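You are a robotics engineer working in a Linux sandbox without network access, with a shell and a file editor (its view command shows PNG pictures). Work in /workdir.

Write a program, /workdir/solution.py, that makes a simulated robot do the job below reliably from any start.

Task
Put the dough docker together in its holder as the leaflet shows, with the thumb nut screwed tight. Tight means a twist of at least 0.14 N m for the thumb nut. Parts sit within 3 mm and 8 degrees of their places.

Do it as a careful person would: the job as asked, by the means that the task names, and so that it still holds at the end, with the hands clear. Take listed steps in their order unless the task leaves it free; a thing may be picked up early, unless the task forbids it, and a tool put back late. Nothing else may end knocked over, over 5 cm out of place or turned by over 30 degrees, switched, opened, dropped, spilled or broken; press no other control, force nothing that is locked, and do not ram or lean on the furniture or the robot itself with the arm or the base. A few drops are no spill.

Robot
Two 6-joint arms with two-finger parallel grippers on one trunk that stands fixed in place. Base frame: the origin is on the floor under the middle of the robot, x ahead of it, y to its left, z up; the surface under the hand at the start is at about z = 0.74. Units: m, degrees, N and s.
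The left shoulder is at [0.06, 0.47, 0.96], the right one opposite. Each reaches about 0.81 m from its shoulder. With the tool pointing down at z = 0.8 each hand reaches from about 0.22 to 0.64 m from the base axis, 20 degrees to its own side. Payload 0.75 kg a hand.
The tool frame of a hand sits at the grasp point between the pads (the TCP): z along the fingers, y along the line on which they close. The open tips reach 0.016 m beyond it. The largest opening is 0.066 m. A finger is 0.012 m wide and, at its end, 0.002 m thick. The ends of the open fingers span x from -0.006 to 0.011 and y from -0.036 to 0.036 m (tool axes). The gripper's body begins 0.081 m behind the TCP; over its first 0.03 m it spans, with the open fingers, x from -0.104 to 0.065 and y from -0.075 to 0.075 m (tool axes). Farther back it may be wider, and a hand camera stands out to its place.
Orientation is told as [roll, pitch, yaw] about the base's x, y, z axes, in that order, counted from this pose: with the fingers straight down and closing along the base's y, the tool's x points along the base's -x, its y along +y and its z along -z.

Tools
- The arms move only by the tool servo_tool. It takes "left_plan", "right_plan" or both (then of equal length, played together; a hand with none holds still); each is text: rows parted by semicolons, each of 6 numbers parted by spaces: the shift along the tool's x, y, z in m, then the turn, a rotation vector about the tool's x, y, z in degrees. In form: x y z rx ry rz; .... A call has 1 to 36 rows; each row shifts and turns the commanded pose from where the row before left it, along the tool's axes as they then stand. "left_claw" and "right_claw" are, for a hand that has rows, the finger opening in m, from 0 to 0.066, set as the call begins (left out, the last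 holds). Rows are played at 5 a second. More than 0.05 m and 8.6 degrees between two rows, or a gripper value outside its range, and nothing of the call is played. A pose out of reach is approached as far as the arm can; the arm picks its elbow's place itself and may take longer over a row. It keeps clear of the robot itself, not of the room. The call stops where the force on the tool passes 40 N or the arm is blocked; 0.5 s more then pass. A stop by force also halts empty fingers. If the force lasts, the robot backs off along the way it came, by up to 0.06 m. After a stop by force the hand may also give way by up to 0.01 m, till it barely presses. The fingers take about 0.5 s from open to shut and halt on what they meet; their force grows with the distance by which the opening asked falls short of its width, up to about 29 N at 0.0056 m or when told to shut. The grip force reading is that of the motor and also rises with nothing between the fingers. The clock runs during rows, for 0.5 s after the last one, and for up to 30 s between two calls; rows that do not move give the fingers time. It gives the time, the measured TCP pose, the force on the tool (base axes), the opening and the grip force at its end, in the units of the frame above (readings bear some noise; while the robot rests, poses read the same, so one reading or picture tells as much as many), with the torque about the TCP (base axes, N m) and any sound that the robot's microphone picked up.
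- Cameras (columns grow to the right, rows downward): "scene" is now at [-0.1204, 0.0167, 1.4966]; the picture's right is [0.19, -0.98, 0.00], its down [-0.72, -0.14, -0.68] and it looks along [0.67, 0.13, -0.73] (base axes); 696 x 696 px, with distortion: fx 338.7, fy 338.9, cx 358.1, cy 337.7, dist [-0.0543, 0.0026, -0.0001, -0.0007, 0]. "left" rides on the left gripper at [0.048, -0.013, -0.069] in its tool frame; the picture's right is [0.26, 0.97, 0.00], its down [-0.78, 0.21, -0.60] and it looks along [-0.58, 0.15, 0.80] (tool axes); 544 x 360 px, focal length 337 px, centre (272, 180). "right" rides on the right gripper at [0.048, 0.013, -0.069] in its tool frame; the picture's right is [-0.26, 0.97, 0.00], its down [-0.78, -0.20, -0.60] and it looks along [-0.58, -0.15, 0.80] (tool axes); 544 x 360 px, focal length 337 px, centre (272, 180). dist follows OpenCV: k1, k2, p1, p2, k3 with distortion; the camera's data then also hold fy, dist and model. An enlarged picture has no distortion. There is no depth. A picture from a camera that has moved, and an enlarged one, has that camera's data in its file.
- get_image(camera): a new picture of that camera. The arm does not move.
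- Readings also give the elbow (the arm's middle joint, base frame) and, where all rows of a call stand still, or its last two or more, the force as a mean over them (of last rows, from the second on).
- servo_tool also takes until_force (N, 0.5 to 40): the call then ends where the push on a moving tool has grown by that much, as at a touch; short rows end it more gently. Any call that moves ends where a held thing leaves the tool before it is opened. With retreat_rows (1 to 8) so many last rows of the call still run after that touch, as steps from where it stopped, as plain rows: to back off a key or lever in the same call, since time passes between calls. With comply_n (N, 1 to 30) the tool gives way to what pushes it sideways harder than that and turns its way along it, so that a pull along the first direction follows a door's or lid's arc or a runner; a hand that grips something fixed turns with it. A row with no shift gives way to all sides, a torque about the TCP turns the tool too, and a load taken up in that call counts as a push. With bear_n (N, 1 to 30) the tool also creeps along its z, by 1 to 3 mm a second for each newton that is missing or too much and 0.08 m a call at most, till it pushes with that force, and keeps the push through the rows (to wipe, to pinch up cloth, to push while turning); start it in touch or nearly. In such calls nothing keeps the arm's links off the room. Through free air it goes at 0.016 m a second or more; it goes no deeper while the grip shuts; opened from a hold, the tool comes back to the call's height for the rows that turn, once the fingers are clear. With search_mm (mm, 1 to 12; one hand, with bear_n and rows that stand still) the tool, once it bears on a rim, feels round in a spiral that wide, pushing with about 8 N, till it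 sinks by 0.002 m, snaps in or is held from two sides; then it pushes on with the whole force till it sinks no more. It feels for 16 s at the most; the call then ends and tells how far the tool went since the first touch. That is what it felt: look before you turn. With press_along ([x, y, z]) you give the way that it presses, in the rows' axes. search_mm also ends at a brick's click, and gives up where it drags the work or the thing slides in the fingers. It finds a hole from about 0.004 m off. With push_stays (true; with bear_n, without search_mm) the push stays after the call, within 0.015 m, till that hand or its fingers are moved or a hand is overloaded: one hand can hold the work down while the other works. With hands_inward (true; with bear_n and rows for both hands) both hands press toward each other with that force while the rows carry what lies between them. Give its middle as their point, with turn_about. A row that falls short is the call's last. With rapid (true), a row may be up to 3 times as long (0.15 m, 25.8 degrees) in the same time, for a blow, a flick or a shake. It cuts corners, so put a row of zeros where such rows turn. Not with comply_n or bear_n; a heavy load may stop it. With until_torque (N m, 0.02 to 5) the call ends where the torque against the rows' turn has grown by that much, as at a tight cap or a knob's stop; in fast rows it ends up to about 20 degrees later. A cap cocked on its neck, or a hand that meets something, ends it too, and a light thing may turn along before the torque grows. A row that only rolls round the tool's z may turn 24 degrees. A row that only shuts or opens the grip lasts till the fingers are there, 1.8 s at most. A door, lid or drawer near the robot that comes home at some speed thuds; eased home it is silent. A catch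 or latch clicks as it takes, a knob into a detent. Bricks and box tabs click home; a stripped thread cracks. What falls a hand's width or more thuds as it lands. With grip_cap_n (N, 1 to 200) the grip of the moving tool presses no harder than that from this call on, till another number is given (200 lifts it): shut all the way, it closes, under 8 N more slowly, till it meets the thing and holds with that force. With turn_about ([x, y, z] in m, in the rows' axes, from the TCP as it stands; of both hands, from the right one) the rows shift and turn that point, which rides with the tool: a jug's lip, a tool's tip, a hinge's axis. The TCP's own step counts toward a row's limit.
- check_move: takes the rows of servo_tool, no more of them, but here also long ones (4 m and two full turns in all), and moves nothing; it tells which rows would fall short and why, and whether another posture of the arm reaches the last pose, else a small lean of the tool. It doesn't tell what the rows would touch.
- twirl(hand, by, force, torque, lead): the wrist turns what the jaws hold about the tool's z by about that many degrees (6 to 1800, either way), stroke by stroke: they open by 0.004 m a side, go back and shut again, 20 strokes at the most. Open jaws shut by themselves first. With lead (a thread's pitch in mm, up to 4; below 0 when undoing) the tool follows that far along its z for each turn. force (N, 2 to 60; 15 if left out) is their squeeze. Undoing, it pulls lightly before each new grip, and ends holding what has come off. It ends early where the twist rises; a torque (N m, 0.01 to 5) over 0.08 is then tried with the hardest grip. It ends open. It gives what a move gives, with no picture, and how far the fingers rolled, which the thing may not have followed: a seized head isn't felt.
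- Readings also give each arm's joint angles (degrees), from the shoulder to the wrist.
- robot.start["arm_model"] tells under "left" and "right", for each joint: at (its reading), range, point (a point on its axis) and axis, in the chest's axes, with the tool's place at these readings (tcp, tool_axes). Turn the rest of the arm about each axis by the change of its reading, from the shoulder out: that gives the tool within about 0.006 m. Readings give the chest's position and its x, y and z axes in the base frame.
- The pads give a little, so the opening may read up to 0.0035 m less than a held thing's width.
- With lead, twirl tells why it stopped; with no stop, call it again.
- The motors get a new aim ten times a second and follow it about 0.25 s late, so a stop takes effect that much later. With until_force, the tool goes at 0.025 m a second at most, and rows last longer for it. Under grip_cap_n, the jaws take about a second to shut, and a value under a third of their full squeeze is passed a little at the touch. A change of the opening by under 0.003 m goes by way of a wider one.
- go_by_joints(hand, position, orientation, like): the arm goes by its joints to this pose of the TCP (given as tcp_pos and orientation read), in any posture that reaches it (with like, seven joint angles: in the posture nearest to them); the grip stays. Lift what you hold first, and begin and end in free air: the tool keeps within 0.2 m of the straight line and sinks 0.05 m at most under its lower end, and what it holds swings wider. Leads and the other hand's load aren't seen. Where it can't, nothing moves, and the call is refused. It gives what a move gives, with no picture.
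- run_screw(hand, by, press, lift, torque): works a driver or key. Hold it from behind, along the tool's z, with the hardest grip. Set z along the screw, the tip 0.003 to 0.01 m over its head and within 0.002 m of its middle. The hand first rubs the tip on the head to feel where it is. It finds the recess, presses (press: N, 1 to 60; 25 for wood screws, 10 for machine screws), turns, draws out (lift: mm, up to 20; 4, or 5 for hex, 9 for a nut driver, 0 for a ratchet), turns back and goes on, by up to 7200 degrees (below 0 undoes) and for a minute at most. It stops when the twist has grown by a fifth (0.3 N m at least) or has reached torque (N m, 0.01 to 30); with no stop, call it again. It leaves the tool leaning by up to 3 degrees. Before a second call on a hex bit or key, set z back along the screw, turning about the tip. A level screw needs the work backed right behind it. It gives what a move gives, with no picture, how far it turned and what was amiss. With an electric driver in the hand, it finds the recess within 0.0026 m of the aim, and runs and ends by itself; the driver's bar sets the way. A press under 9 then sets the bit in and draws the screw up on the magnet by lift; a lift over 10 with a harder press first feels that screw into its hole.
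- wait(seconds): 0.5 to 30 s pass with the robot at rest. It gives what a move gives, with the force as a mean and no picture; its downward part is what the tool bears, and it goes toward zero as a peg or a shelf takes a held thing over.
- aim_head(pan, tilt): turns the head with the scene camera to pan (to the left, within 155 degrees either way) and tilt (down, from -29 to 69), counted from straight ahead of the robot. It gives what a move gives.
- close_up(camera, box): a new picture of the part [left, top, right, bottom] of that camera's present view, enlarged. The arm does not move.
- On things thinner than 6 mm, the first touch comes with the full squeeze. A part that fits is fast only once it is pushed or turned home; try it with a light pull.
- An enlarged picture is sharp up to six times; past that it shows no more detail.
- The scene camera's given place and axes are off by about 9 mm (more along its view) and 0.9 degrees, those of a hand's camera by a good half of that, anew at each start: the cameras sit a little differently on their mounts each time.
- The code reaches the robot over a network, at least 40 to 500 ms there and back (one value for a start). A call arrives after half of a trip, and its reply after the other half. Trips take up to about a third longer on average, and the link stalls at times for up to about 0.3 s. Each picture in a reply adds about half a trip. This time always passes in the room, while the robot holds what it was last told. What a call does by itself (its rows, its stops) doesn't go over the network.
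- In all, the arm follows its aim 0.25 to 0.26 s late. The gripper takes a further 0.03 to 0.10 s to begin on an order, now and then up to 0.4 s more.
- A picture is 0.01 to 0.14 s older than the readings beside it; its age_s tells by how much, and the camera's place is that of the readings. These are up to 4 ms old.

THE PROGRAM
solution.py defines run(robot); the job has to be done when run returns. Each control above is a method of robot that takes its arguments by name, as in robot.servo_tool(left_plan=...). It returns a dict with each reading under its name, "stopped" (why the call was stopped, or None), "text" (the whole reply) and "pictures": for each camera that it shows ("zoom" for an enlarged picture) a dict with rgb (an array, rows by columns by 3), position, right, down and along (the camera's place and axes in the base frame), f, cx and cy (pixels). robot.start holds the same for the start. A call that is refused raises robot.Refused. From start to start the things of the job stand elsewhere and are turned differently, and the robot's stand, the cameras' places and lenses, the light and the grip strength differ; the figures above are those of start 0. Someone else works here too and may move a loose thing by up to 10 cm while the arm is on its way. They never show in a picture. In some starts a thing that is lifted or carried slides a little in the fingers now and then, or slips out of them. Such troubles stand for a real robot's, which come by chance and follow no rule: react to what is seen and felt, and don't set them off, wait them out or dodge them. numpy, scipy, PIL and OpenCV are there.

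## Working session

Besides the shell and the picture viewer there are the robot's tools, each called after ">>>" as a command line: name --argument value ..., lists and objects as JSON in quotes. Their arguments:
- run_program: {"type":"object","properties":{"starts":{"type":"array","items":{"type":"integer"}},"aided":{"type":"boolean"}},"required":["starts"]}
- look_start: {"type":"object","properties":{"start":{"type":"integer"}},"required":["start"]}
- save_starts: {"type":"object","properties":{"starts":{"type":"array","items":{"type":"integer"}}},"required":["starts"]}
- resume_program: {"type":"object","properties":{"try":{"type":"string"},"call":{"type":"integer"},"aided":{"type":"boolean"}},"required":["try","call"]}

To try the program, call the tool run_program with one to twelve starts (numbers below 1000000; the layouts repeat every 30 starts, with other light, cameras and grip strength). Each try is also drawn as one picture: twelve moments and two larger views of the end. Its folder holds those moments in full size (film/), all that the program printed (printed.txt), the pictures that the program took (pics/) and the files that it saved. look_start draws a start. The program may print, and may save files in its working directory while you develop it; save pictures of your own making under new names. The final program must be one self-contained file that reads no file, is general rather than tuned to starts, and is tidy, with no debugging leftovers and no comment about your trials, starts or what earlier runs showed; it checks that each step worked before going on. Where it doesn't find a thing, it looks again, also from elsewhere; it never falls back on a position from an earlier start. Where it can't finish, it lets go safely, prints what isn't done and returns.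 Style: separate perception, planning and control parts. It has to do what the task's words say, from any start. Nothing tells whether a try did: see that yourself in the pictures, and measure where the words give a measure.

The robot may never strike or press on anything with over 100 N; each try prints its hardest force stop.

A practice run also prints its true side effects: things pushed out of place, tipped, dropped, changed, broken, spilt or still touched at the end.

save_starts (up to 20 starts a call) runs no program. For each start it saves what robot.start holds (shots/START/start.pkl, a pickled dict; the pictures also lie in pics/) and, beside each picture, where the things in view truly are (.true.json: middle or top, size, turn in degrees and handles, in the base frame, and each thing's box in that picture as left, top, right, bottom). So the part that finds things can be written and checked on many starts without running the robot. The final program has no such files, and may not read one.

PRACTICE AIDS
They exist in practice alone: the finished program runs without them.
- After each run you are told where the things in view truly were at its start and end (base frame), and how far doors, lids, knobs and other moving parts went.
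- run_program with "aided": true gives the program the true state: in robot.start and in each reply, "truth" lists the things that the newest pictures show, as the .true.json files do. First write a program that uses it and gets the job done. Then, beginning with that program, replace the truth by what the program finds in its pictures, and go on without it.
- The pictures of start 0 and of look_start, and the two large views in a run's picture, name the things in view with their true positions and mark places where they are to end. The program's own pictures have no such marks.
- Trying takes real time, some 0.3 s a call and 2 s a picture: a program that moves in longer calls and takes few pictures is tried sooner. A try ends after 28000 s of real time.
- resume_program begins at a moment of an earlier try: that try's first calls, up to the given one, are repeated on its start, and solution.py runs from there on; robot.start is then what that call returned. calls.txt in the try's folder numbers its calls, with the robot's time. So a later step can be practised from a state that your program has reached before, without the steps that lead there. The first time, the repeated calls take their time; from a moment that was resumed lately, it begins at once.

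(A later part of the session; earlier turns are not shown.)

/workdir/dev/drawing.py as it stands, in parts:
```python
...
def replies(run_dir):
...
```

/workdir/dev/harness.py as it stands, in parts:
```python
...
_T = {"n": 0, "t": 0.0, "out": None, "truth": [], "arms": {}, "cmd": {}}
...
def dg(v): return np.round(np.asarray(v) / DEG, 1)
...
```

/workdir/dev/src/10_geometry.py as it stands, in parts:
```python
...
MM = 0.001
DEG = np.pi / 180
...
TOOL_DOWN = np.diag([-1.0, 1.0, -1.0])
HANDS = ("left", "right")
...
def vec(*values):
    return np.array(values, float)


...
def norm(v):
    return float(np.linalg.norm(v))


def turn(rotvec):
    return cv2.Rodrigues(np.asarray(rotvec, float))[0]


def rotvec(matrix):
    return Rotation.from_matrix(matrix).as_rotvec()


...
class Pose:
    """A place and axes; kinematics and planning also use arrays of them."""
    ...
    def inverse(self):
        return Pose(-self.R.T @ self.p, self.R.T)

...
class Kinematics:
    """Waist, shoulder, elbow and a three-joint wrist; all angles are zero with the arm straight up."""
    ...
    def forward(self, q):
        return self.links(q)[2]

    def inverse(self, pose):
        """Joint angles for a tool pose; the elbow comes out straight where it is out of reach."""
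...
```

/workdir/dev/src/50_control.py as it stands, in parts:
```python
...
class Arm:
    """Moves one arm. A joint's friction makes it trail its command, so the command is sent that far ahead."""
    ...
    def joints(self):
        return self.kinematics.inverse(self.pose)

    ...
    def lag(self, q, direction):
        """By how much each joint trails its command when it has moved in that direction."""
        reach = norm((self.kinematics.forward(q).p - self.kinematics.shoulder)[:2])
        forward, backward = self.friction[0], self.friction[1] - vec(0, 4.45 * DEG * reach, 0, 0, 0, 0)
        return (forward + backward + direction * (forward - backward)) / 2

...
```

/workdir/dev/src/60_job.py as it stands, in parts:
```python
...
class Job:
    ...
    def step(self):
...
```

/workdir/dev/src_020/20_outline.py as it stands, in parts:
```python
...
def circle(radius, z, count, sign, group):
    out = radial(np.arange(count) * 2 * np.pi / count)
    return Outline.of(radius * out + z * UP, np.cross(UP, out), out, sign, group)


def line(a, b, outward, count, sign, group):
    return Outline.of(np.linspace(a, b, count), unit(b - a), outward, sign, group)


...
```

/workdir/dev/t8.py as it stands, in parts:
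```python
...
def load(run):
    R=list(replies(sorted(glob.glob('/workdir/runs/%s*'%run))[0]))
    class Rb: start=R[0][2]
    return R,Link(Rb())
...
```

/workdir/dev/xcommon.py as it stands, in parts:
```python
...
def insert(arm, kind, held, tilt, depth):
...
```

```bash
cd /workdir; cat > dev/nuts.py <<'E'
import sys,glob,re,numpy as np
def nums(s): return [float(x) for x in re.findall(r'-?\d+\.?\d*',s.replace('np.float64',''))]
for d in sorted(glob.glob('/workdir/runs/%s*'%sys.argv[1])):
    strokes=[];dep=[];slip=[];tz=[];ty=[];mis=[];last=None
    for l in open(d+'/trace.txt'):
        t=l[14:].strip()
        if t.startswith('miss'): last=nums(t)[:3]
        if t.startswith('grip thumb'): strokes.append([nums(t)[1]]);mis.append(np.linalg.norm(last))
        elif t.startswith('turn') and strokes: v=nums(t); strokes[-1].append((v[0],v[6]))
        elif t.startswith('nut depth'): v=nums(t);dep.append(v[0]);slip.append(v[1])
        elif t.startswith('true nut'): v=nums(t);tz.append(v[2]);ty.append(v[3])
    strokes=[s for s in strokes if len(s)>1]
    if not strokes: continue
    free=np.array([x[1] for s in strokes[:-3] for x in s[1:] if x[0]<-3])
    print(d[-7:],'strokes',len(strokes),'turns %.2f'%(-sum(x[0] for s in strokes for x in s[1:])/360),'free %.2f sd %.2f max %.2f'%(free.mean(),free.std(),free.max()),'depth',dep[0],dep[-1],'maxmiss %.1f'%max(mis))
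    print('     ',[x[1] for x in strokes[-2][-3:] if isinstance(x,tuple)],[x[1] for x in strokes[-1][1:]][-12:],'slip',slip[-3:])
E
python3 dev/nuts.py 022;python3 dev/nuts.py 020
```

```text
start10 strokes 14 turns 6.04 free 0.03 sd 0.02 max 0.08 depth 2.4 8.3 maxmiss 5.9
      [-0.02, 0.11, 0.22] [-0.01, -0.17, -0.12, 0.21, 0.26, 0.24, 0.28, 0.25, 0.27, 0.49] slip [1.3, 1.4, 2.7]
start11 strokes 13 turns 5.96 free 0.04 sd 0.02 max 0.08 depth 1.9 8.3 maxmiss 2.1
      [0.04, 0.08, 0.25] [0.03, 0.02, 0.0, 0.25, 0.24, 0.26, 0.48] slip [-1.0, -1.6, -0.6]
start15 strokes 29 turns 6.43 free 0.06 sd 0.03 max 0.14 depth 1.4 7.3 maxmiss 8.8
      [0.05, 0.16, 0.26] [0.02, -0.13, -0.01, 0.06, 0.04, 0.26, 0.29] slip [1.8, 1.6, 5.8]
start16 strokes 26 turns 6.18 free 0.07 sd 0.02 max 0.12 depth 0.9 7.2 maxmiss 4.3
      [0.06, 0.12, 0.19] [0.04, 0.1, 0.1, 0.07, 0.17, 0.26, 0.31] slip [6.0, -1.9, 4.4]
start17 strokes 27 turns 6.23 free 0.05 sd 0.03 max 0.13 depth 1.9 8.0 maxmiss 17.8
      [-0.06, 0.22] [-0.15, -0.1, -0.02, 0.2, 0.22, 0.24, 0.28, 0.32] slip [5.3, 4.1, 1.2]
start18 strokes 14 turns 6.00 free 0.06 sd 0.03 max 0.11 depth 2.0 8.0 maxmiss 4.7
      [0.08, 0.13, 0.22] [-0.06, 0.08, 0.06, 0.28, 0.26, 0.27, 0.3] slip [0.0, 1.3, -2.4]
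start19 strokes 14 turns 6.07 free 0.04 sd 0.02 max 0.09 depth 2.7 9.0 maxmiss 2.9
      [-0.11, 0.17, 0.25] [-0.02, -0.1, 0.03, 0.35] slip [3.7, 1.1, 4.3]
start30 strokes 13 turns 5.96 free 0.05 sd 0.02 max 0.10 depth 2.2 8.3 maxmiss 6.1
      [0.06, 0.08, 0.22] [0.21, 0.22, 0.21, 0.22, 0.29] slip [-0.2, -1.5, -0.4]
_start4 strokes 25 turns 5.92 free 0.07 sd 0.03 max 0.13 depth 1.4 7.1 maxmiss 1.4
      [0.06, 0.13, 0.28] [-0.03, 0.0, 0.07, 0.18, 0.22, 0.29] slip [-3.2, -0.3, -3.0]
_start7 strokes 29 turns 6.48 free 0.07 sd 0.05 max 0.27 depth 0.9 6.6 maxmiss 15.0
      [-0.16, 0.05, 0.24] [0.03, 0.09, -0.01, 0.36] slip [20.1, -12.0, 10.1]
_start1 strokes 13 turns 6.04 free 0.07 sd 0.03 max 0.12 depth 2.1 8.0 maxmiss 4.6
      [0.04, 0.11, 0.2] [0.05, 0.03, -0.01, 0.21, 0.23, 0.26, 0.32] slip [1.9, 2.8, 2.0]
start12 strokes 25 turns 6.04 free 0.04 sd 0.02 max 0.09 depth 1.3 6.7 maxmiss 2.5
      [0.06, 0.13, 0.19] [-0.1, 0.02, 0.19, 0.19, 0.21, 0.14, 0.16, 0.08, 0.18, 0.25, 0.23, 0.29] slip [1.0, -2.2, 13.9]
_start3 strokes 26 turns 6.44 free 0.06 sd 0.02 max 0.10 depth 1.8 7.8 maxmiss 7.9
      [0.01, -0.01, 0.25] [0.04, 0.11, 0.07, 0.06, 0.03, 0.18, 0.23, 0.24, 0.31] slip [4.5, 5.3, -16.9]
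_start5 strokes 17 turns 5.98 free 0.05 sd 0.03 max 0.11 depth 1.9 7.9 maxmiss 4.3
      [0.07, 0.12, 0.28] [0.07, -0.06, 0.06, 0.25, 0.3] slip [0.0, 4.0, -2.0]
_start6 strokes 14 turns 6.01 free 0.06 sd 0.02 max 0.13 depth 2.6 8.9 maxmiss 2.4
      [-0.01, 0.2] [0.0, -0.05, 0.24, 0.25, 0.2, 0.17, 0.12, 0.1, 0.06, 0.21, 0.29] slip [-0.1, -1.0, 1.3]
_start8 strokes 18 turns 6.04 free 0.05 sd 0.02 max 0.11 depth 2.1 8.6 maxmiss 5.4
      [0.04, 0.2] [-0.01, 0.02, -0.04, 0.17, 0.22, 0.24, 0.27, 0.28, 0.32] slip [-1.5, 12.1, 0.7]
_start9 strokes 17 turns 6.05 free 0.05 sd 0.03 max 0.10 depth 1.5 8.4 maxmiss 7.2
      [0.03, 0.13, 0.26] [0.03, 0.01, 0.09, 0.26, 0.28, 0.29] slip [2.9, 1.6, -0.5]
```

```bash
cd /workdir; cat > /tmp/hook.py <<'E'
_play=Arm.play
def play(self,commands,**k):
    q0=self.joints; c0=self.command
    try: _play(self,commands,**k)
    finally:
        if lo<=_T['n']<=hi and len(commands): print('     n',_T['n'],'rows',len(commands),'cmd-q before',dg(c0-q0)[1:3],'dcmd',dg(commands[-1]-c0)[1:3],'range',dg(np.min(commands,0)-c0)[1],dg(np.max(commands,0)-c0)[1],'dq',dg(self.joints-q0)[1:3],'cmd-q',dg(self.command-self.joints)[1:3],'dir',self.direction[1:3],'lag',dg(self.lag(self.joints,self.direction))[1:3],'q',dg(self.joints)[1:3])
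Arm.play=play
E
HOOK=/tmp/hook.py python3 dev/replay.py 022_start17 566 577 | grep -v "true nut" | cut -c1-200
```

```text
     n 566 rows 8 cmd-q before [-2.9 -0.1] dcmd [ 5.8 -6.7] range -1.2 5.8 dq [ 2.8 -5.2] cmd-q [ 0.2 -1.5] dir [ 1. -1.] lag [-0.4 -0.4] q [57.3 31.6]
[ 566 1047.7]    turn -41.6 F [-6.7, -8.7, -0.1] T [0.23, 0.08, 0.06] w 28.2 lag [ 0.3  0.2 -1.5 -0.8  0.6  0.7]
     n 567 rows 4 cmd-q before [ 0.2 -1.5] dcmd [  7.5 -13.7] range 2.2 7.5 dq [  7.3 -13.1] cmd-q [ 0.4 -2.1] dir [ 1. -1.] lag [-0.4 -0.4] q [64.6 18.5]
[ 567 1049.2]    turn -21.9 F [-0.5, -0.8, 2.8] T [-0.34, 0.17, 0.04] w 28.2 lag [ 0.2  0.4 -2.1 -0.4  0.8  0.9]
     n 569 rows 17 cmd-q before [ 0.3 -2. ] dcmd [ 0.4 -0.2] range -14.4 0.7 dq [ 1.3 -2.2] cmd-q [-0.6 -0. ] dir [ 1. -1.] lag [-0.4 -0.4] q [66.  16.2]
[ 570 1055.3]    fit thumb nut 0.7 (array([-0.3, -0.3,  1. ]), array([ 2.2, -0.8]), np.float64(-16.0)) {'rim': 0.58, 'foot': 0.88}
[ 570 1055.3]    nut depth 5.4 slip 0.8
     n 571 rows 1 cmd-q before [-0.6 -0. ] dcmd [-3.1  1.6] range -3.1 -3.1 dq [ 0.4 -0.5] cmd-q [-4.1  2.1] dir [-1.  1.] lag [-3.2  0.7] q [66.3 15.7]
[ 571 1056.5]    miss [ 1.5 -4.2 -2.8] F [1.7, 1.8, -0.8]
     n 572 rows 1 cmd-q before [-4.1  2.1] dcmd [-0.7  0.9] range -0.7 -0.7 dq [-0.8  1.4] cmd-q [-4.   1.5] dir [-1.  1.] lag [-3.2  0.7] q [65.5 17.1]
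[ 572 1057.6]    miss [-3.2 -2.2 -1.9] F [8.1, 8.0, 1.6]
     n 573 rows 1 cmd-q before [-4.   1.5] dcmd [-0.1 -2. ] range -0.1 -0.1 dq [ 1.2 -5.2] cmd-q [-5.3  4.8] dir [-1. -1.] lag [-3.3 -0.4] q [66.8 11.9]
[ 573 1058.6]    miss [ 7.1  3.  16. ] F [6.1, 4.0, 0.3]
     n 574 rows 3 cmd-q before [-5.3  4.8] dcmd [-0.6  1.1] range -0.6 0.5 dq [-3.3  6.8] cmd-q [-2.5 -0.9] dir [-1.  1.] lag [-3.2  0.7] q [63.5 18.7]
[ 575 1063.3]    grip thumb nut 0.8 0.1 [1.4, 0.7, -0.2]
[ 576 1064.9] TROUBLE the fingers have not got the thumb nut
     n 577 rows 4 cmd-q before [-2.3 -0.4] dcmd [1.  0.6] range 1.0 4.4 dq [ 2.2 -1.9] cmd-q [-3.4  2.1] dir [-1.  1.] lag [-3.2  0.7] q [65.4 16.3]
```

```bash
cd /workdir; cat > dev/misses.py <<'E'
import sys,glob,re,pickle,numpy as np
def nums(s): return [float(x) for x in re.findall(r'-?\d+\.?\d*',s.replace('np.float64',''))]
R=[]
for d in sorted(glob.glob('/workdir/runs/%s*'%sys.argv[1])):
    f=open(d+'/replies.pkl','rb');J=[]
    while True:
        try: e=pickle.load(f)
        except EOFError: break
        h='left' if 'left_plan' in e[1] else 'right'
        J.append(None if isinstance(e[2],str) else e[2].get(h+'_joint angles'))
    prev=-5;k=0;nut=False
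    for l in open(d+'/trace.txt'):
        n=int(l[1:5]);t=l[14:].strip()
        if 'part 13' in t: nut=True
        if t.startswith('miss'):
            k=k+1 if n==prev+1 else 0; prev=n; v=nums(t)
            R.append((J[n][3],k,np.linalg.norm(v[:3]),nut,v[2],v[5]))
R=np.array(R,float)
for nut in (0,1):
  for a,b in ((0,18),(18,22),(22,26),(26,32),(32,45),(45,70),(70,100),(100,170)):
    s='nut' if nut else '   '
    for k in range(3):
        r=R[(R[:,0]>=a)&(R[:,0]<b)&(R[:,1]==k)&(R[:,3]==nut)]
        if len(r): s+=' | n %3d p50 %.1f p90 %.1f max %4.1f'%(len(r),*np.percentile(r[:,2],[50,90,100]))
    print(a,b,s)
E
python3 dev/misses.py 02[02]
```

```text
0 18    
18 22    
22 26    
26 32     | n   1 p50 1.7 p90 1.7 max  1.7
32 45     | n  37 p50 2.3 p90 5.0 max  9.6 | n  31 p50 1.8 p90 5.0 max  5.9 | n  22 p50 2.3 p90 3.7 max  4.8
45 70     | n 483 p50 1.9 p90 3.8 max  8.0 | n 358 p50 1.7 p90 3.9 max  7.7 | n 257 p50 1.5 p90 3.7 max 10.2
70 100     | n 300 p50 1.6 p90 3.1 max  5.7 | n 179 p50 1.4 p90 3.1 max  6.0 | n 125 p50 1.3 p90 2.3 max  4.2
100 170     | n 185 p50 1.7 p90 3.4 max  5.6 | n  97 p50 1.5 p90 2.9 max  4.8 | n  48 p50 1.1 p90 1.9 max  3.1
0 18 nut
18 22 nut
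22 26 nut | n   1 p50 17.8 p90 17.8 max 17.8
26 32 nut | n  24 p50 5.2 p90 9.5 max 12.1 | n  23 p50 3.2 p90 5.2 max 14.2 | n  20 p50 2.7 p90 6.9 max  9.3
32 45 nut | n  12 p50 2.6 p90 3.7 max  8.2 | n  10 p50 5.9 p90 13.6 max 15.8 | n   8 p50 3.3 p90 8.3 max  8.8
45 70 nut | n 289 p50 1.8 p90 5.5 max 13.9 | n 171 p50 2.2 p90 6.8 max 17.9 | n 127 p50 2.1 p90 5.9 max 15.0
70 100 nut | n  42 p50 1.7 p90 3.7 max  5.2 | n  24 p50 1.3 p90 2.9 max  4.6 | n  12 p50 2.2 p90 4.5 max  5.9
100 170 nut | n  11 p50 2.7 p90 4.1 max  4.4 | n   8 p50 2.2 p90 2.7 max  2.8 | n   5 p50 1.6 p90 4.0 max  5.2
```

```bash
cd /workdir; cat dev/load.py; cat > dev/joints.py <<'E'
"""collect per servo call: command path (joints), measured joints before/after -> /tmp/joints.pkl"""
exec(open('/workdir/dev/load.py').read())
import sys,glob,pickle
out=[]
def pose(p,o): return Pose(vec(*p),Rotation.from_euler('xyz',o,degrees=True).as_matrix()@TOOL_DOWN)
for d in sorted(glob.glob('/workdir/runs/%s*'%sys.argv[1])):
    f=open(d+'/replies.pkl','rb');s=pickle.load(f)[2]
    K={h:Kinematics(s['arm_model'][h],vec(*s['chest position'])) for h in HANDS};cmd={};last=s;n=0
    while True:
        try: name,k,r=pickle.load(f)
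        except EOFError: break
        n+=1
        if isinstance(r,str) or 'left_tcp_pos' not in r: continue
        for h in HANDS:
            if name=='go_by_joints' and k['hand']==h: cmd[h]=pose(k['position'],k['orientation'])
            elif name=='servo_tool' and h+'_plan' in k and h in cmd:
                path=[K[h].inverse(cmd[h])]
                for row in k[h+'_plan'].split(';'):
                    x=np.array(row.split(),float);cmd[h]=cmd[h]@Pose(x[:3],turn(x[3:]*DEG));path.append(K[h].inverse(cmd[h]))
                bad=r['stopped'] or 'out of reach' in r['text']
                out.append(dict(run=d[-11:],n=n,h=h,path=np.array(path),q0=K[h].inverse(pose(last[h+'_tcp_pos'],last[h+'_orientation'])),q=K[h].inverse(pose(r[h+'_tcp_pos'],r[h+'_orientation'])),F=r[h+'_force'],bad=bad,j=r[h+'_joint angles'],w=r[h+'_width'],p=r[h+'_tcp_pos']))
                if bad: cmd.pop(h)
        last=r
pickle.dump(out,open('/tmp/joints.pkl','wb'));print(len(out))
E
python3 dev/joints.py 022
```

```text
"""exec this: the present sources plus drawing helpers and the recorded sets"""
import sys,glob,pickle,os,time,json
exec(''.join(open(f).read() for f in sorted(glob.glob('/workdir/dev/src/*.py'))))
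exec(open('/workdir/dev/drawing.py').read())
np.set_printoptions(precision=2, suppress=True, linewidth=200); cv2.setNumThreads(1)
def mm(v): return np.round(np.asarray(v) / MM, 1)
def dg(v): return np.round(np.asarray(v) / DEG, 1)
def show(*a,**k): pass
def note(*a): pass
def mkview(d):
    v=View(dict(rgb=cv2.imdecode(d['rgb'],1),f=d['f'],cx=d['centre'][0],cy=d['centre'][1]),Pose(*d['pose']))
    v.tool=d['tool'] and Pose(*d['tool']);v.opening=d['opening'];return v
def sets(key,pat='*'):
    for f in sorted(glob.glob('/workdir/dev/sets/%s.pkl'%pat),key=lambda f:(f.split('_')[0],int(f.split('start')[1][:-4]))):
        for e in pickle.load(open(f,'rb'))[key]:
            e['run']=os.path.basename(f)[:-4];yield e
6494
```

```bash
cd /workdir; cat > /tmp/j2.py <<'E'
import pickle,numpy as np,matplotlib
matplotlib.use('Agg');import matplotlib.pyplot as plt
D=np.pi/180
o=pickle.load(open('/tmp/joints.pkl','rb'))
fig,ax=plt.subplots(3,6,figsize=(20,11))
for j in range(6):
    A=[]
    for e in o:
        if e['bad'] or e['F'][2]>4.5 or e['w']<0.031 and e['w']>0.027 and e['p'][2]>0.9: continue
        P=e['path'][:,j]/D; d=np.diff(P); 
        if np.abs(d).max()<1e-4: continue
        mono=(d>=-1e-4).all() or (d<=1e-4).all()
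        A.append((len(P),P[-1]-P[0],(e['q'][j]-e['q0'][j])/D,P[-1]-e['q'][j]/D,P[-1]-e['q0'][j]/D,mono,np.hypot(e['p'][0]-0.06,abs(e['p'][1])-0.47),P[0]-e['q0'][j]/D))
    A=np.array(A,float); s=(A[:,0]<=3)
    ax[0,j].plot(A[s,4],A[s,2],'.',ms=2);ax[0,j].set_title('j%d one-row: dq vs cmd-q0'%j);ax[0,j].set_xlim((-5,2) if j==1 else (-2,2));ax[0,j].set_ylim(-2,2);ax[0,j].grid()
    m=(A[:,5]>0)&~s
    ax[1,j].plot(A[m,2],A[m,3],'.',ms=2);ax[1,j].set_xlim(-6,6);ax[1,j].set_ylim((-4.5,1) if j==1 else (-1.2,1.2));ax[1,j].set_title('multi-row monotone: lag vs dq');ax[1,j].grid()
    m=(A[:,5]>0)&(np.abs(A[:,2])>0.5)
    ax[2,j].scatter(A[m,6],A[m,3],s=2,c=A[m,2]>0,cmap='coolwarm');ax[2,j].set_ylim((-4.5,1) if j==1 else (-1.2,1.2));ax[2,j].set_title('lag vs reach');ax[2,j].grid()
plt.tight_layout();plt.savefig('/tmp/b.png',dpi=75)
E
python3 /tmp/j2.py
```

```text
Traceback (most recent call last):
  File "/tmp/j2.py", line 1, in <module>
    import pickle,numpy as np,matplotlib
ModuleNotFoundError: No module named 'matplotlib'
```

```bash
cd /workdir; cat > dev/plot.py <<'E'
import numpy as np,cv2
class Plot:
    def __init__(s,title,xl,yl,w=330,h=300,step=(1,1)):
        s.im=np.full((h,w,3),255,np.uint8);s.xl,s.yl,s.w,s.h=xl,yl,w,h
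        for x in np.arange(np.ceil(xl[0]/step[0])*step[0],xl[1],step[0]):
            u=s.P(x,0)[0];cv2.line(s.im,(u,0),(u,h),(150,)*3 if abs(x)<1e-9 else (225,)*3);cv2.putText(s.im,'%g'%round(x,3),(u+1,h-3),0,0.33,(0,0,0))
        for y in np.arange(np.ceil(yl[0]/step[1])*step[1],yl[1],step[1]):
            v=s.P(0,y)[1];cv2.line(s.im,(0,v),(w,v),(150,)*3 if abs(y)<1e-9 else (225,)*3);cv2.putText(s.im,'%g'%round(y,3),(1,v-1),0,0.33,(0,0,0))
        cv2.putText(s.im,title,(30,12),0,0.42,(0,0,0));cv2.rectangle(s.im,(0,0),(w-1,h-1),(0,0,0))
    def P(s,x,y): return int((x-s.xl[0])/(s.xl[1]-s.xl[0])*s.w),int(s.h-(y-s.yl[0])/(s.yl[1]-s.yl[0])*s.h)
    def dots(s,x,y,c=(200,0,0),r=1):
        for a,b in zip(x,y): cv2.circle(s.im,s.P(a,b),r,c,-1)
        return s
def save(rows,path='/tmp/b.png'): cv2.imwrite(path,np.vstack([np.hstack([p.im for p in r]) for r in rows]))
E
cat > /tmp/j2.py <<'E'
import pickle,numpy as np,sys
sys.path.insert(0,'/workdir/dev');from plot import *
D=np.pi/180
o=pickle.load(open('/tmp/joints.pkl','rb'))
R=[[],[],[]]
for j in range(5):
    A=[]
    for e in o:
        if e['bad'] or e['F'][2]>4.5 or e['w']<0.031 and e['w']>0.027 and e['p'][2]>0.9: continue
        P=e['path'][:,j]/D; d=np.diff(P); 
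        if np.abs(d).max()<1e-4: continue
        mono=(d>=-1e-4).all() or (d<=1e-4).all()
        A.append((len(P),P[-1]-P[0],(e['q'][j]-e['q0'][j])/D,P[-1]-e['q'][j]/D,P[-1]-e['q0'][j]/D,mono,np.hypot(e['p'][0]-0.06,abs(e['p'][1])-0.47),P[0]-e['q0'][j]/D))
    A=np.array(A,float); s=(A[:,0]<=3)
    R[0].append(Plot('j%d one-row: dq vs cmd-q0'%j,(-5,2) if j==1 else (-2,2),(-2,2),step=(1,.5)).dots(A[s,4],A[s,2]))
    m=(A[:,5]>0)&~s; yl=(-4.5,1) if j==1 else (-1.2,1.2)
    R[1].append(Plot('multi-row monotone: lag vs dq',(-6,6),yl,step=(2,.5)).dots(A[m,2],A[m,3]))
    m=(A[:,5]>0)&(A[:,2]>0.5);k=(A[:,5]>0)&(A[:,2]<-0.5)
    R[2].append(Plot('lag vs reach',(0.2,0.8),yl,step=(.1,.5)).dots(A[m,6],A[m,3],(0,0,220)).dots(A[k,6],A[k,3]))
save(R)
E
python3 /tmp/j2.py
```

```text
(no output)
```

View /tmp/b.png

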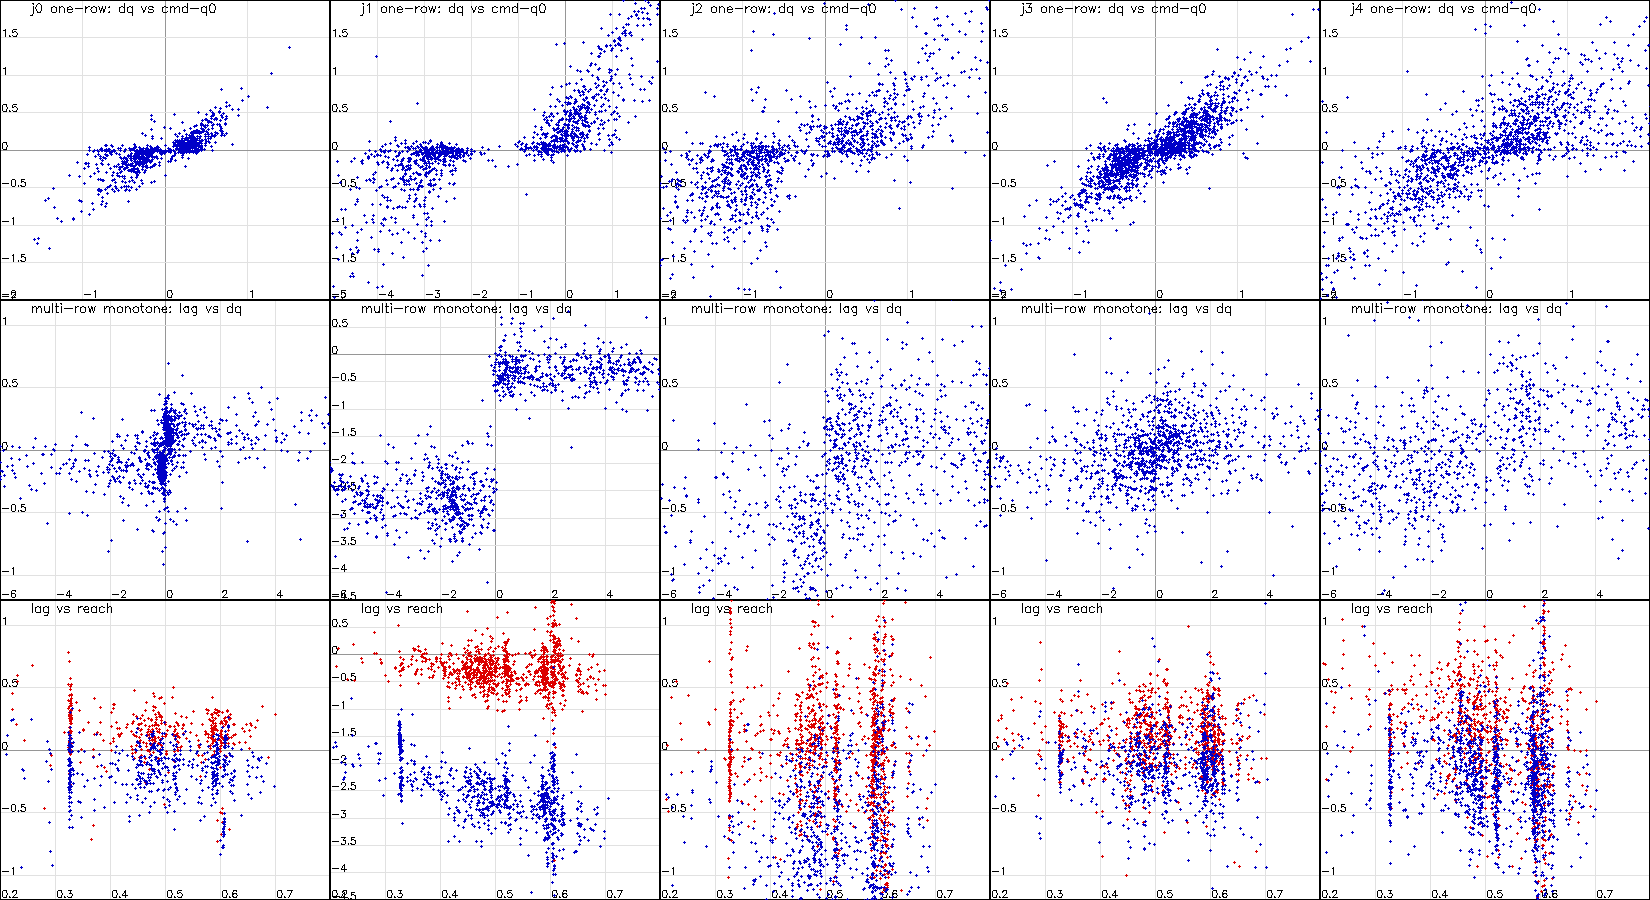

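```bash
cd /workdir; cat > /tmp/j3.py <<'E'
import pickle,numpy as np,sys
sys.path.insert(0,'/workdir/dev');from plot import *
D=np.pi/180
o=pickle.load(open('/tmp/joints.pkl','rb'))
R=[]
for run,h in (('start17','right'),('start7','left'),('start16','left'),('start11','right')):
  row=[]
  for j in (0,1,2,4):
    A=[]
    for e in o:
        if not e['run'].endswith(run) or e['h']!=h: continue
        if e['bad'] or e['F'][2]>4.5 or e['w']<0.031 and e['w']>0.027 and e['p'][2]>0.9: continue
        P=e['path'][:,j]/D; d=np.diff(P); d=d[np.abs(d)>1e-4]
        if len(d)<2 or abs(d[-3:].sum())<0.4 or not (np.sign(d[-3:])==np.sign(d[-1])).all(): continue
        A.append((e['n'],P[-1]-e['q'][j]/D,d[-1]))
    A=np.array(A);m=A[:,2]>0
    row.append(Plot('%s %s j%d'%(run,h,j),(0,850),(-4.5,1) if j==1 else (-2,2),w=400,h=240,step=(100,.5)).dots(A[m,0],A[m,1],(0,0,220),2).dots(A[~m,0],A[~m,1],r=2))
  R.append(row)
save(R)
E
python3 /tmp/j3.py
```

```text
(no output)
```

View /tmp/b.png

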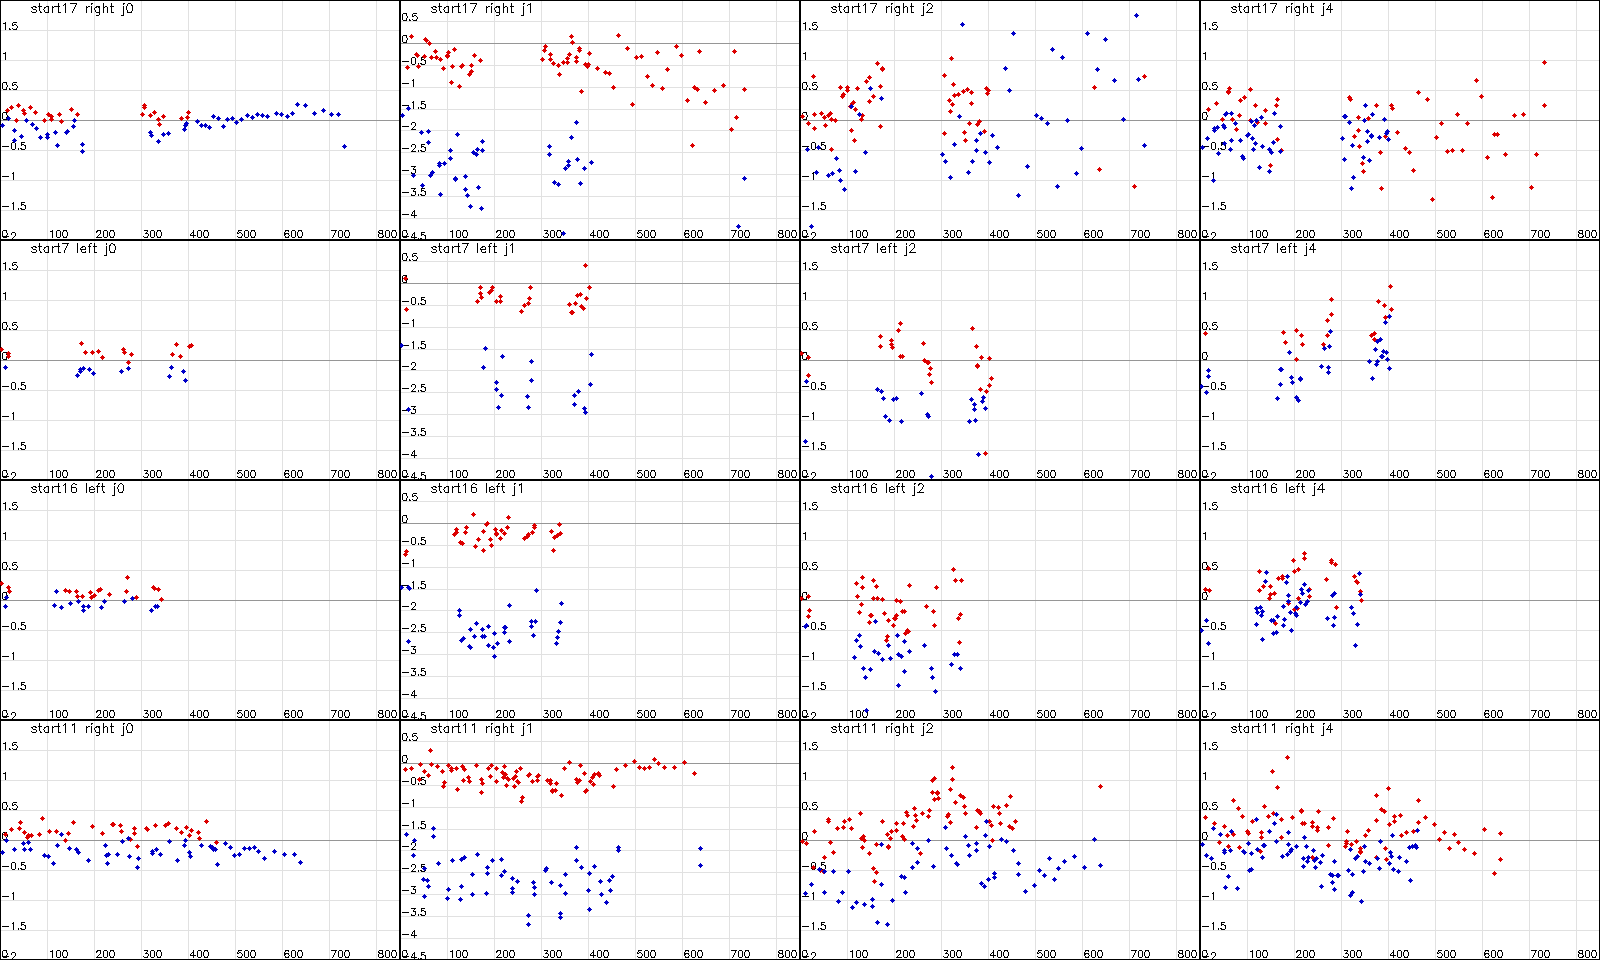

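```bash
cd /workdir; cat > /tmp/j4.py <<'E'
exec(open('/workdir/dev/load.py').read())
def pose(p,o): return Pose(vec(*p),Rotation.from_euler('xyz',o,degrees=True).as_matrix()@TOOL_DOWN)
runs=[]
for st in ('11','17','16'):
    f=open('/workdir/runs/022_start%s/replies.pkl'%st,'rb');E=[]
    while True:
        try: name,k,r=pickle.load(f)
        except EOFError: break
        if not isinstance(r,str): r.pop('pictures',None);E.append((name,k,r))
    runs.append(E)
print([e for e in runs[0] if e[0]=='servo_tool'][5][1]); print([e for e in runs[0] if e[0]=='servo_tool'][5][2]['text'][:900])
def test(step):
    res=[]
    for E in runs:
        s=E[0][2];K={h:Kinematics(s['arm_model'][h],vec(*s['chest position'])) for h in HANDS};cmd={};A={}
        for name,k,r in E[1:]:
            for h in HANDS:
                if name=='go_by_joints' and k['hand']==h: cmd[h]=pose(k['position'],k['orientation'])
                elif name=='servo_tool' and h+'_plan' in k and h in cmd:
                    P=[cmd[h]]
                    for row in k[h+'_plan'].split(';'):
                        cmd[h]=step(cmd[h],np.array(row.split(),float));P.append(cmd[h])
                    if r['stopped'] or 'out of reach' in r['text']: cmd.pop(h);continue
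                    if r[h+'_force'][2]>4.5 or 0.027<r[h+'_width']<0.031: continue
                    P=np.array([K[h].inverse(p) for p in P[-6:]])/DEG;q=K[h].inverse(pose(r[h+'_tcp_pos'],r[h+'_orientation']))/DEG
                    for j in (0,2,3,4,5):
                        d=np.diff(P[:,j]);d=d[np.abs(d)>1e-4]
                        if len(d)>=2 and abs(d[-3:].sum())>0.4 and (np.sign(d[-3:])==np.sign(d[-1])).all(): A.setdefault((j,h,d[-1]>0),[]).append(P[-1,j]-q[j])
        res.append([np.sqrt(np.mean(np.concatenate([(np.array(v)-np.mean(v))**2 for key,v in A.items() if key[0]==j]))) for j in (0,2,3,4,5)])
    return np.mean(res,0).round(3)
np.set_printoptions(precision=3)
print('exact',test(lambda c,x:c@Pose(x[:3],turn(x[3:]*DEG))))
for a,b in ((4,6),(4,1),(4,2),(6,1),(6,2),(5,3)):
    print(a,b,test(lambda c,x:c@Pose(np.round(x[:3],a),turn(np.round(x[3:],b)*DEG))))
E
python3 /tmp/j4.py
```

```text
{'left_claw': 0.066, 'left_plan': '-0.012114 0.030771 0.012023 -2.265121 0.490809 5.773549;-0.007406 0.021915 0.008473 -1.567175 0.415548 3.991704;-0.003769 0.012656 0.004882 -0.887843 0.263792 2.263230;-0.001269 0.004690 0.001847 -0.307615 0.113801 0.861872;0 0 0 0 0 0'}
time: 35.9
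left_tcp_pos: [0.3936, -0.1168, 1.0056]
left_orientation: [0.3, 39.7, 135.4]
left_force: [-2.7, 5.2, -1.5]
left_torque: [0.1, 0.03, 0.03]
left_width: 0.066
left_gripper_force: 0.0
left_joint angles: [63.9, 45.0, 0.0, 39.3, -14.0, 58.2, -157.6]
left_elbow: [0.1719, 0.2421, 1.13]
right_tcp_pos: [0.3546, -0.6092, 1.0568]
right_orientation: [0.0, -8.1, -25.0]
right_force: [1.1, -0.5, 0.4]
right_torque: [0.02, 0.04, 0.0]
right_width: 0.066
right_gripper_force: 0.1
right_joint angles: [-25.3, -11.6, 0.0, 103.8, 0.0, 79.8, -0.4]
right_elbow: [0.0581, -0.4691, 1.2662]
left joints allow a turn about the tool's z of: [10.0, -330.0]
chest position: [-0.0, 0.0, 0.9599]
chest axes: [[1.0, 0.0, 0.0], [0.0, 1.0, 0.0], [0.0, 0.0, 1.0]]
head pan, tilt: [-16.5, 50.1]
exact [0.117 0.468 0.217 0.321 0.259]
4 6 [0.094 0.425 0.219 0.308 0.258]
4 1 [0.474 2.339 1.265 1.518 1.783]
4 2 [0.088 0.371 0.204 0.284 0.232]
6 1 [0.489 2.397 1.292 1.6   1.791]
6 2 [0.112 0.434 0.208 0.314 0.244]
5 3 [0.117 0.462 0.216 0.318 0.259]
```

```bash
cd /workdir; sed -i 's/cmd\[h\]=cmd\[h\]@Pose(x\[:3\],turn(x\[3:\]\*DEG))/cmd[h]=cmd[h]@Pose(x[:3].round(4),turn(x[3:].round(2)*DEG))/' dev/joints.py; python3 dev/joints.py 022; python3 /tmp/j3.py; cp /tmp/b.png /tmp/c.png;  python3 /tmp/j2.py
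```

```text
6494
```

View /tmp/c.png

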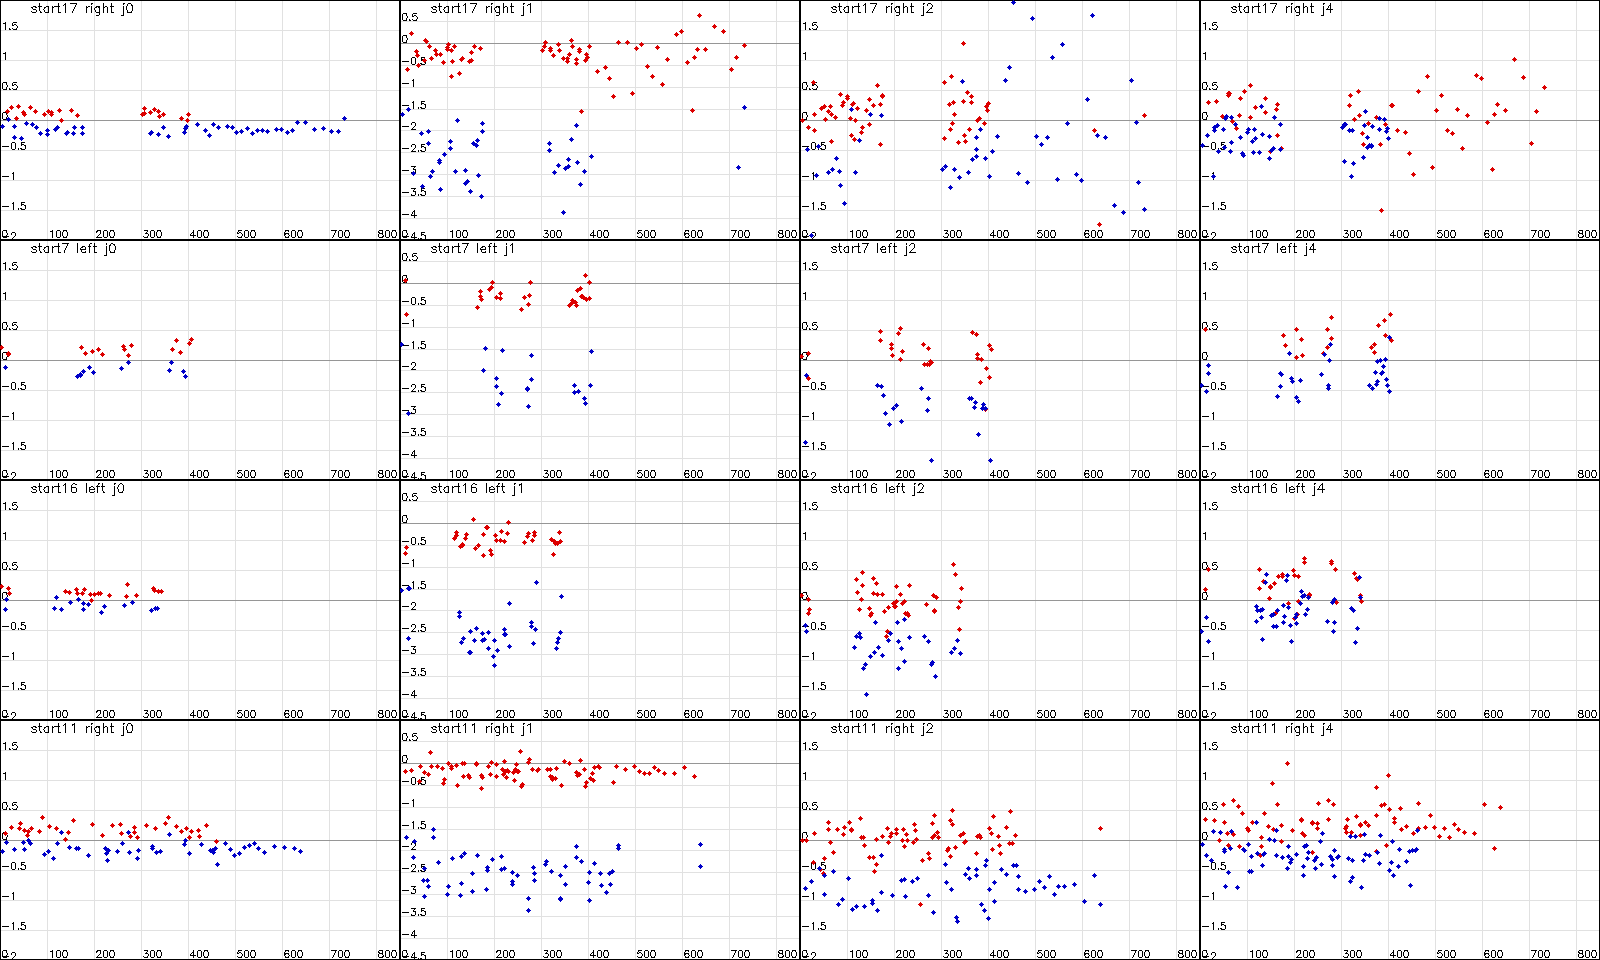

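View /tmp/b.png

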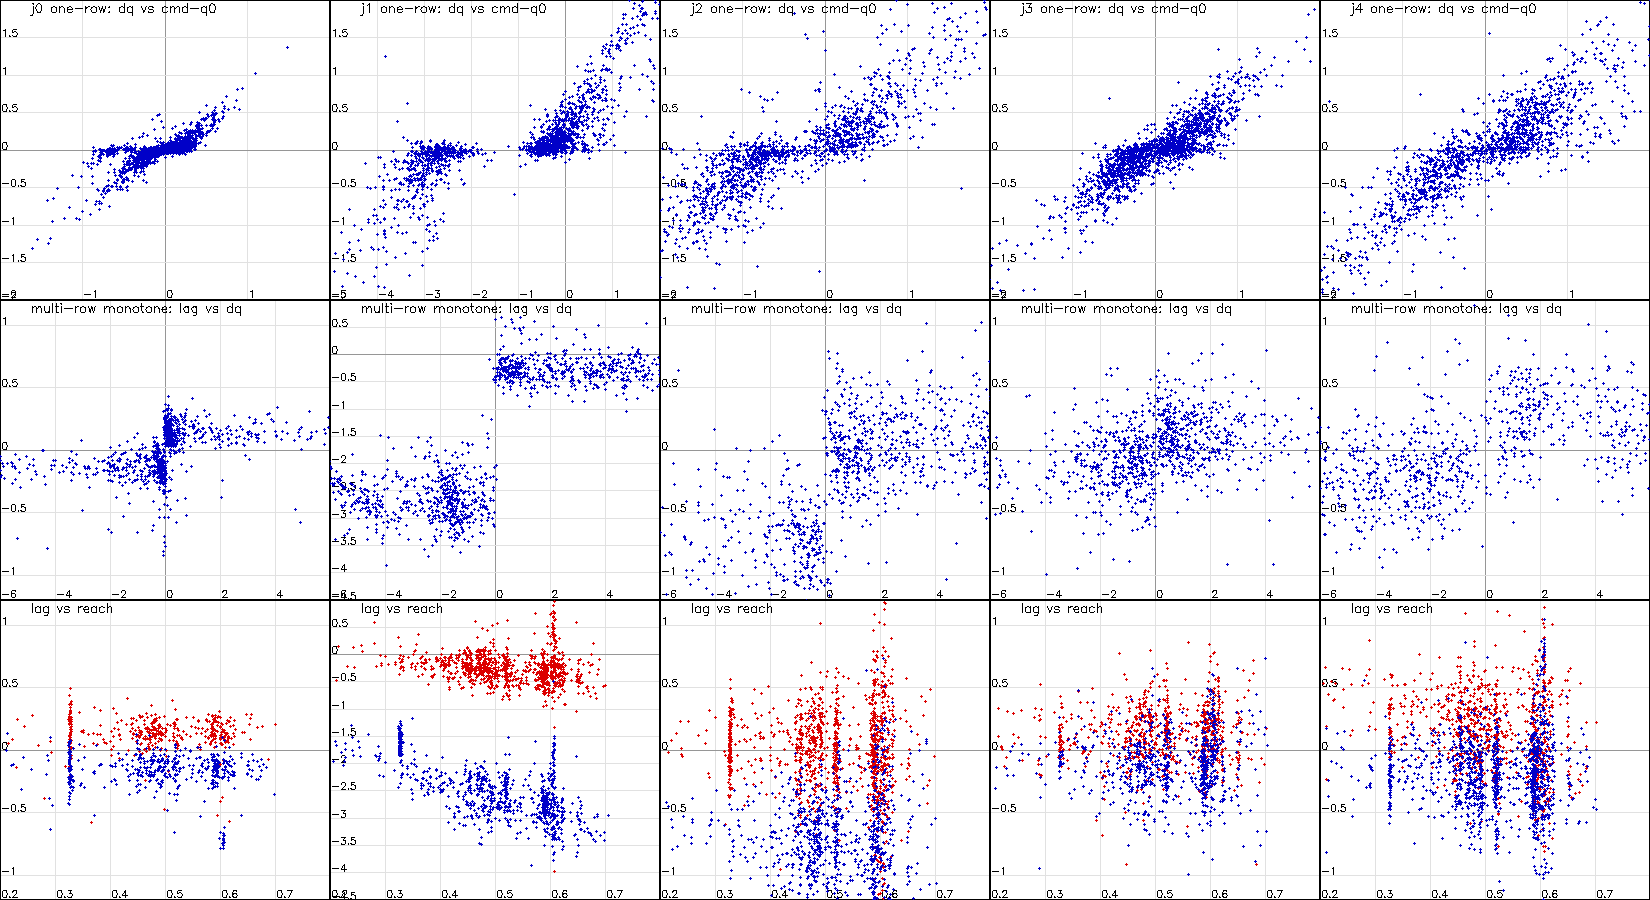

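```bash
cd /workdir; cat > /tmp/j5.py <<'E'
exec(open('/workdir/dev/load.py').read())
np.set_printoptions(precision=3)
o=pickle.load(open('/tmp/joints.pkl','rb'))
s=pickle.load(open('/workdir/runs/022_start11/replies.pkl','rb'))[2]
for run in ('start11','start17'):
  for h in HANDS:
    K=Kinematics(s['arm_model'][h],vec(*s['chest position']))
    E=[e for e in o if e['run'].endswith(run) and e['h']==h]
    q=np.array([e['q'] for e in E])/DEG;j=np.array([e['j'] for e in E])[:,[0,1,3,4,5,6]]
    sg=np.sign([np.corrcoef(q[:,i],j[:,i])[0,1] for i in range(6)]);d=q-sg*j
    print(run,h,len(E),sg,'mean',np.median(d,0),'sd',1.48*np.median(np.abs(d-np.median(d,0)),0))
    qq=(sg*j+np.median(d,0))*DEG;dp=(K.forward(qq).p-np.array([e['p'] for e in E]))/MM;print('   pos sd',dp.std(0),'rot',np.std([rotvec(a@b.T) for a,b in zip(K.forward(qq).R,K.forward(q*DEG).R)],0)/DEG)
# rests: same command, successive calls
prev={};D=[]
for e in o:
    k=(e['run'],e['h'])
    if np.abs(np.diff(e['path'],axis=0)).max()<1e-9: D.append((e['q']-e['q0'])/DEG)
print('rest',len(D),np.median(np.abs(D),0),np.percentile(np.abs(D),90,axis=0))
E
python3 /tmp/j5.py
```

```text
start11 left 10 [-1.  1.  1. -1.  1. -1.] mean [ -0.029  11.205 -11.222   0.03    0.03   -0.049] sd [0.045 0.055 0.075 0.07  0.062 0.073]
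   pos sd [0.322 0.165 0.44 ] rot [0.048 0.064 0.052]
start11 right 500 [1. 1. 1. 1. 1. 1.] mean [  0.002  11.218 -11.246  -0.007   0.031   0.053] sd [0.038 0.043 0.062 0.069 0.066 0.063]
   pos sd [0.263 0.253 0.297] rot [0.06  0.06  0.053]
start17 left 108 [-1.  1.  1. -1.  1. -1.] mean [  0.009  11.221 -11.23    0.009   0.009  -0.052] sd [0.035 0.042 0.054 0.057 0.08  0.066]
   pos sd [0.272 0.277 0.328] rot [0.051 0.055 0.052]
start17 right 496 [1. 1. 1. 1. 1. 1.] mean [  0.     11.222 -11.188   0.009  -0.043   0.042] sd [0.038 0.067 0.12  0.065 0.094 0.062]
   pos sd [0.292 0.257 0.351] rot [0.059 0.054 0.055]
rest 775 [0.039 0.112 0.177 0.13  0.174 0.153] [0.153 0.474 0.59  0.373 0.52  0.495]
```

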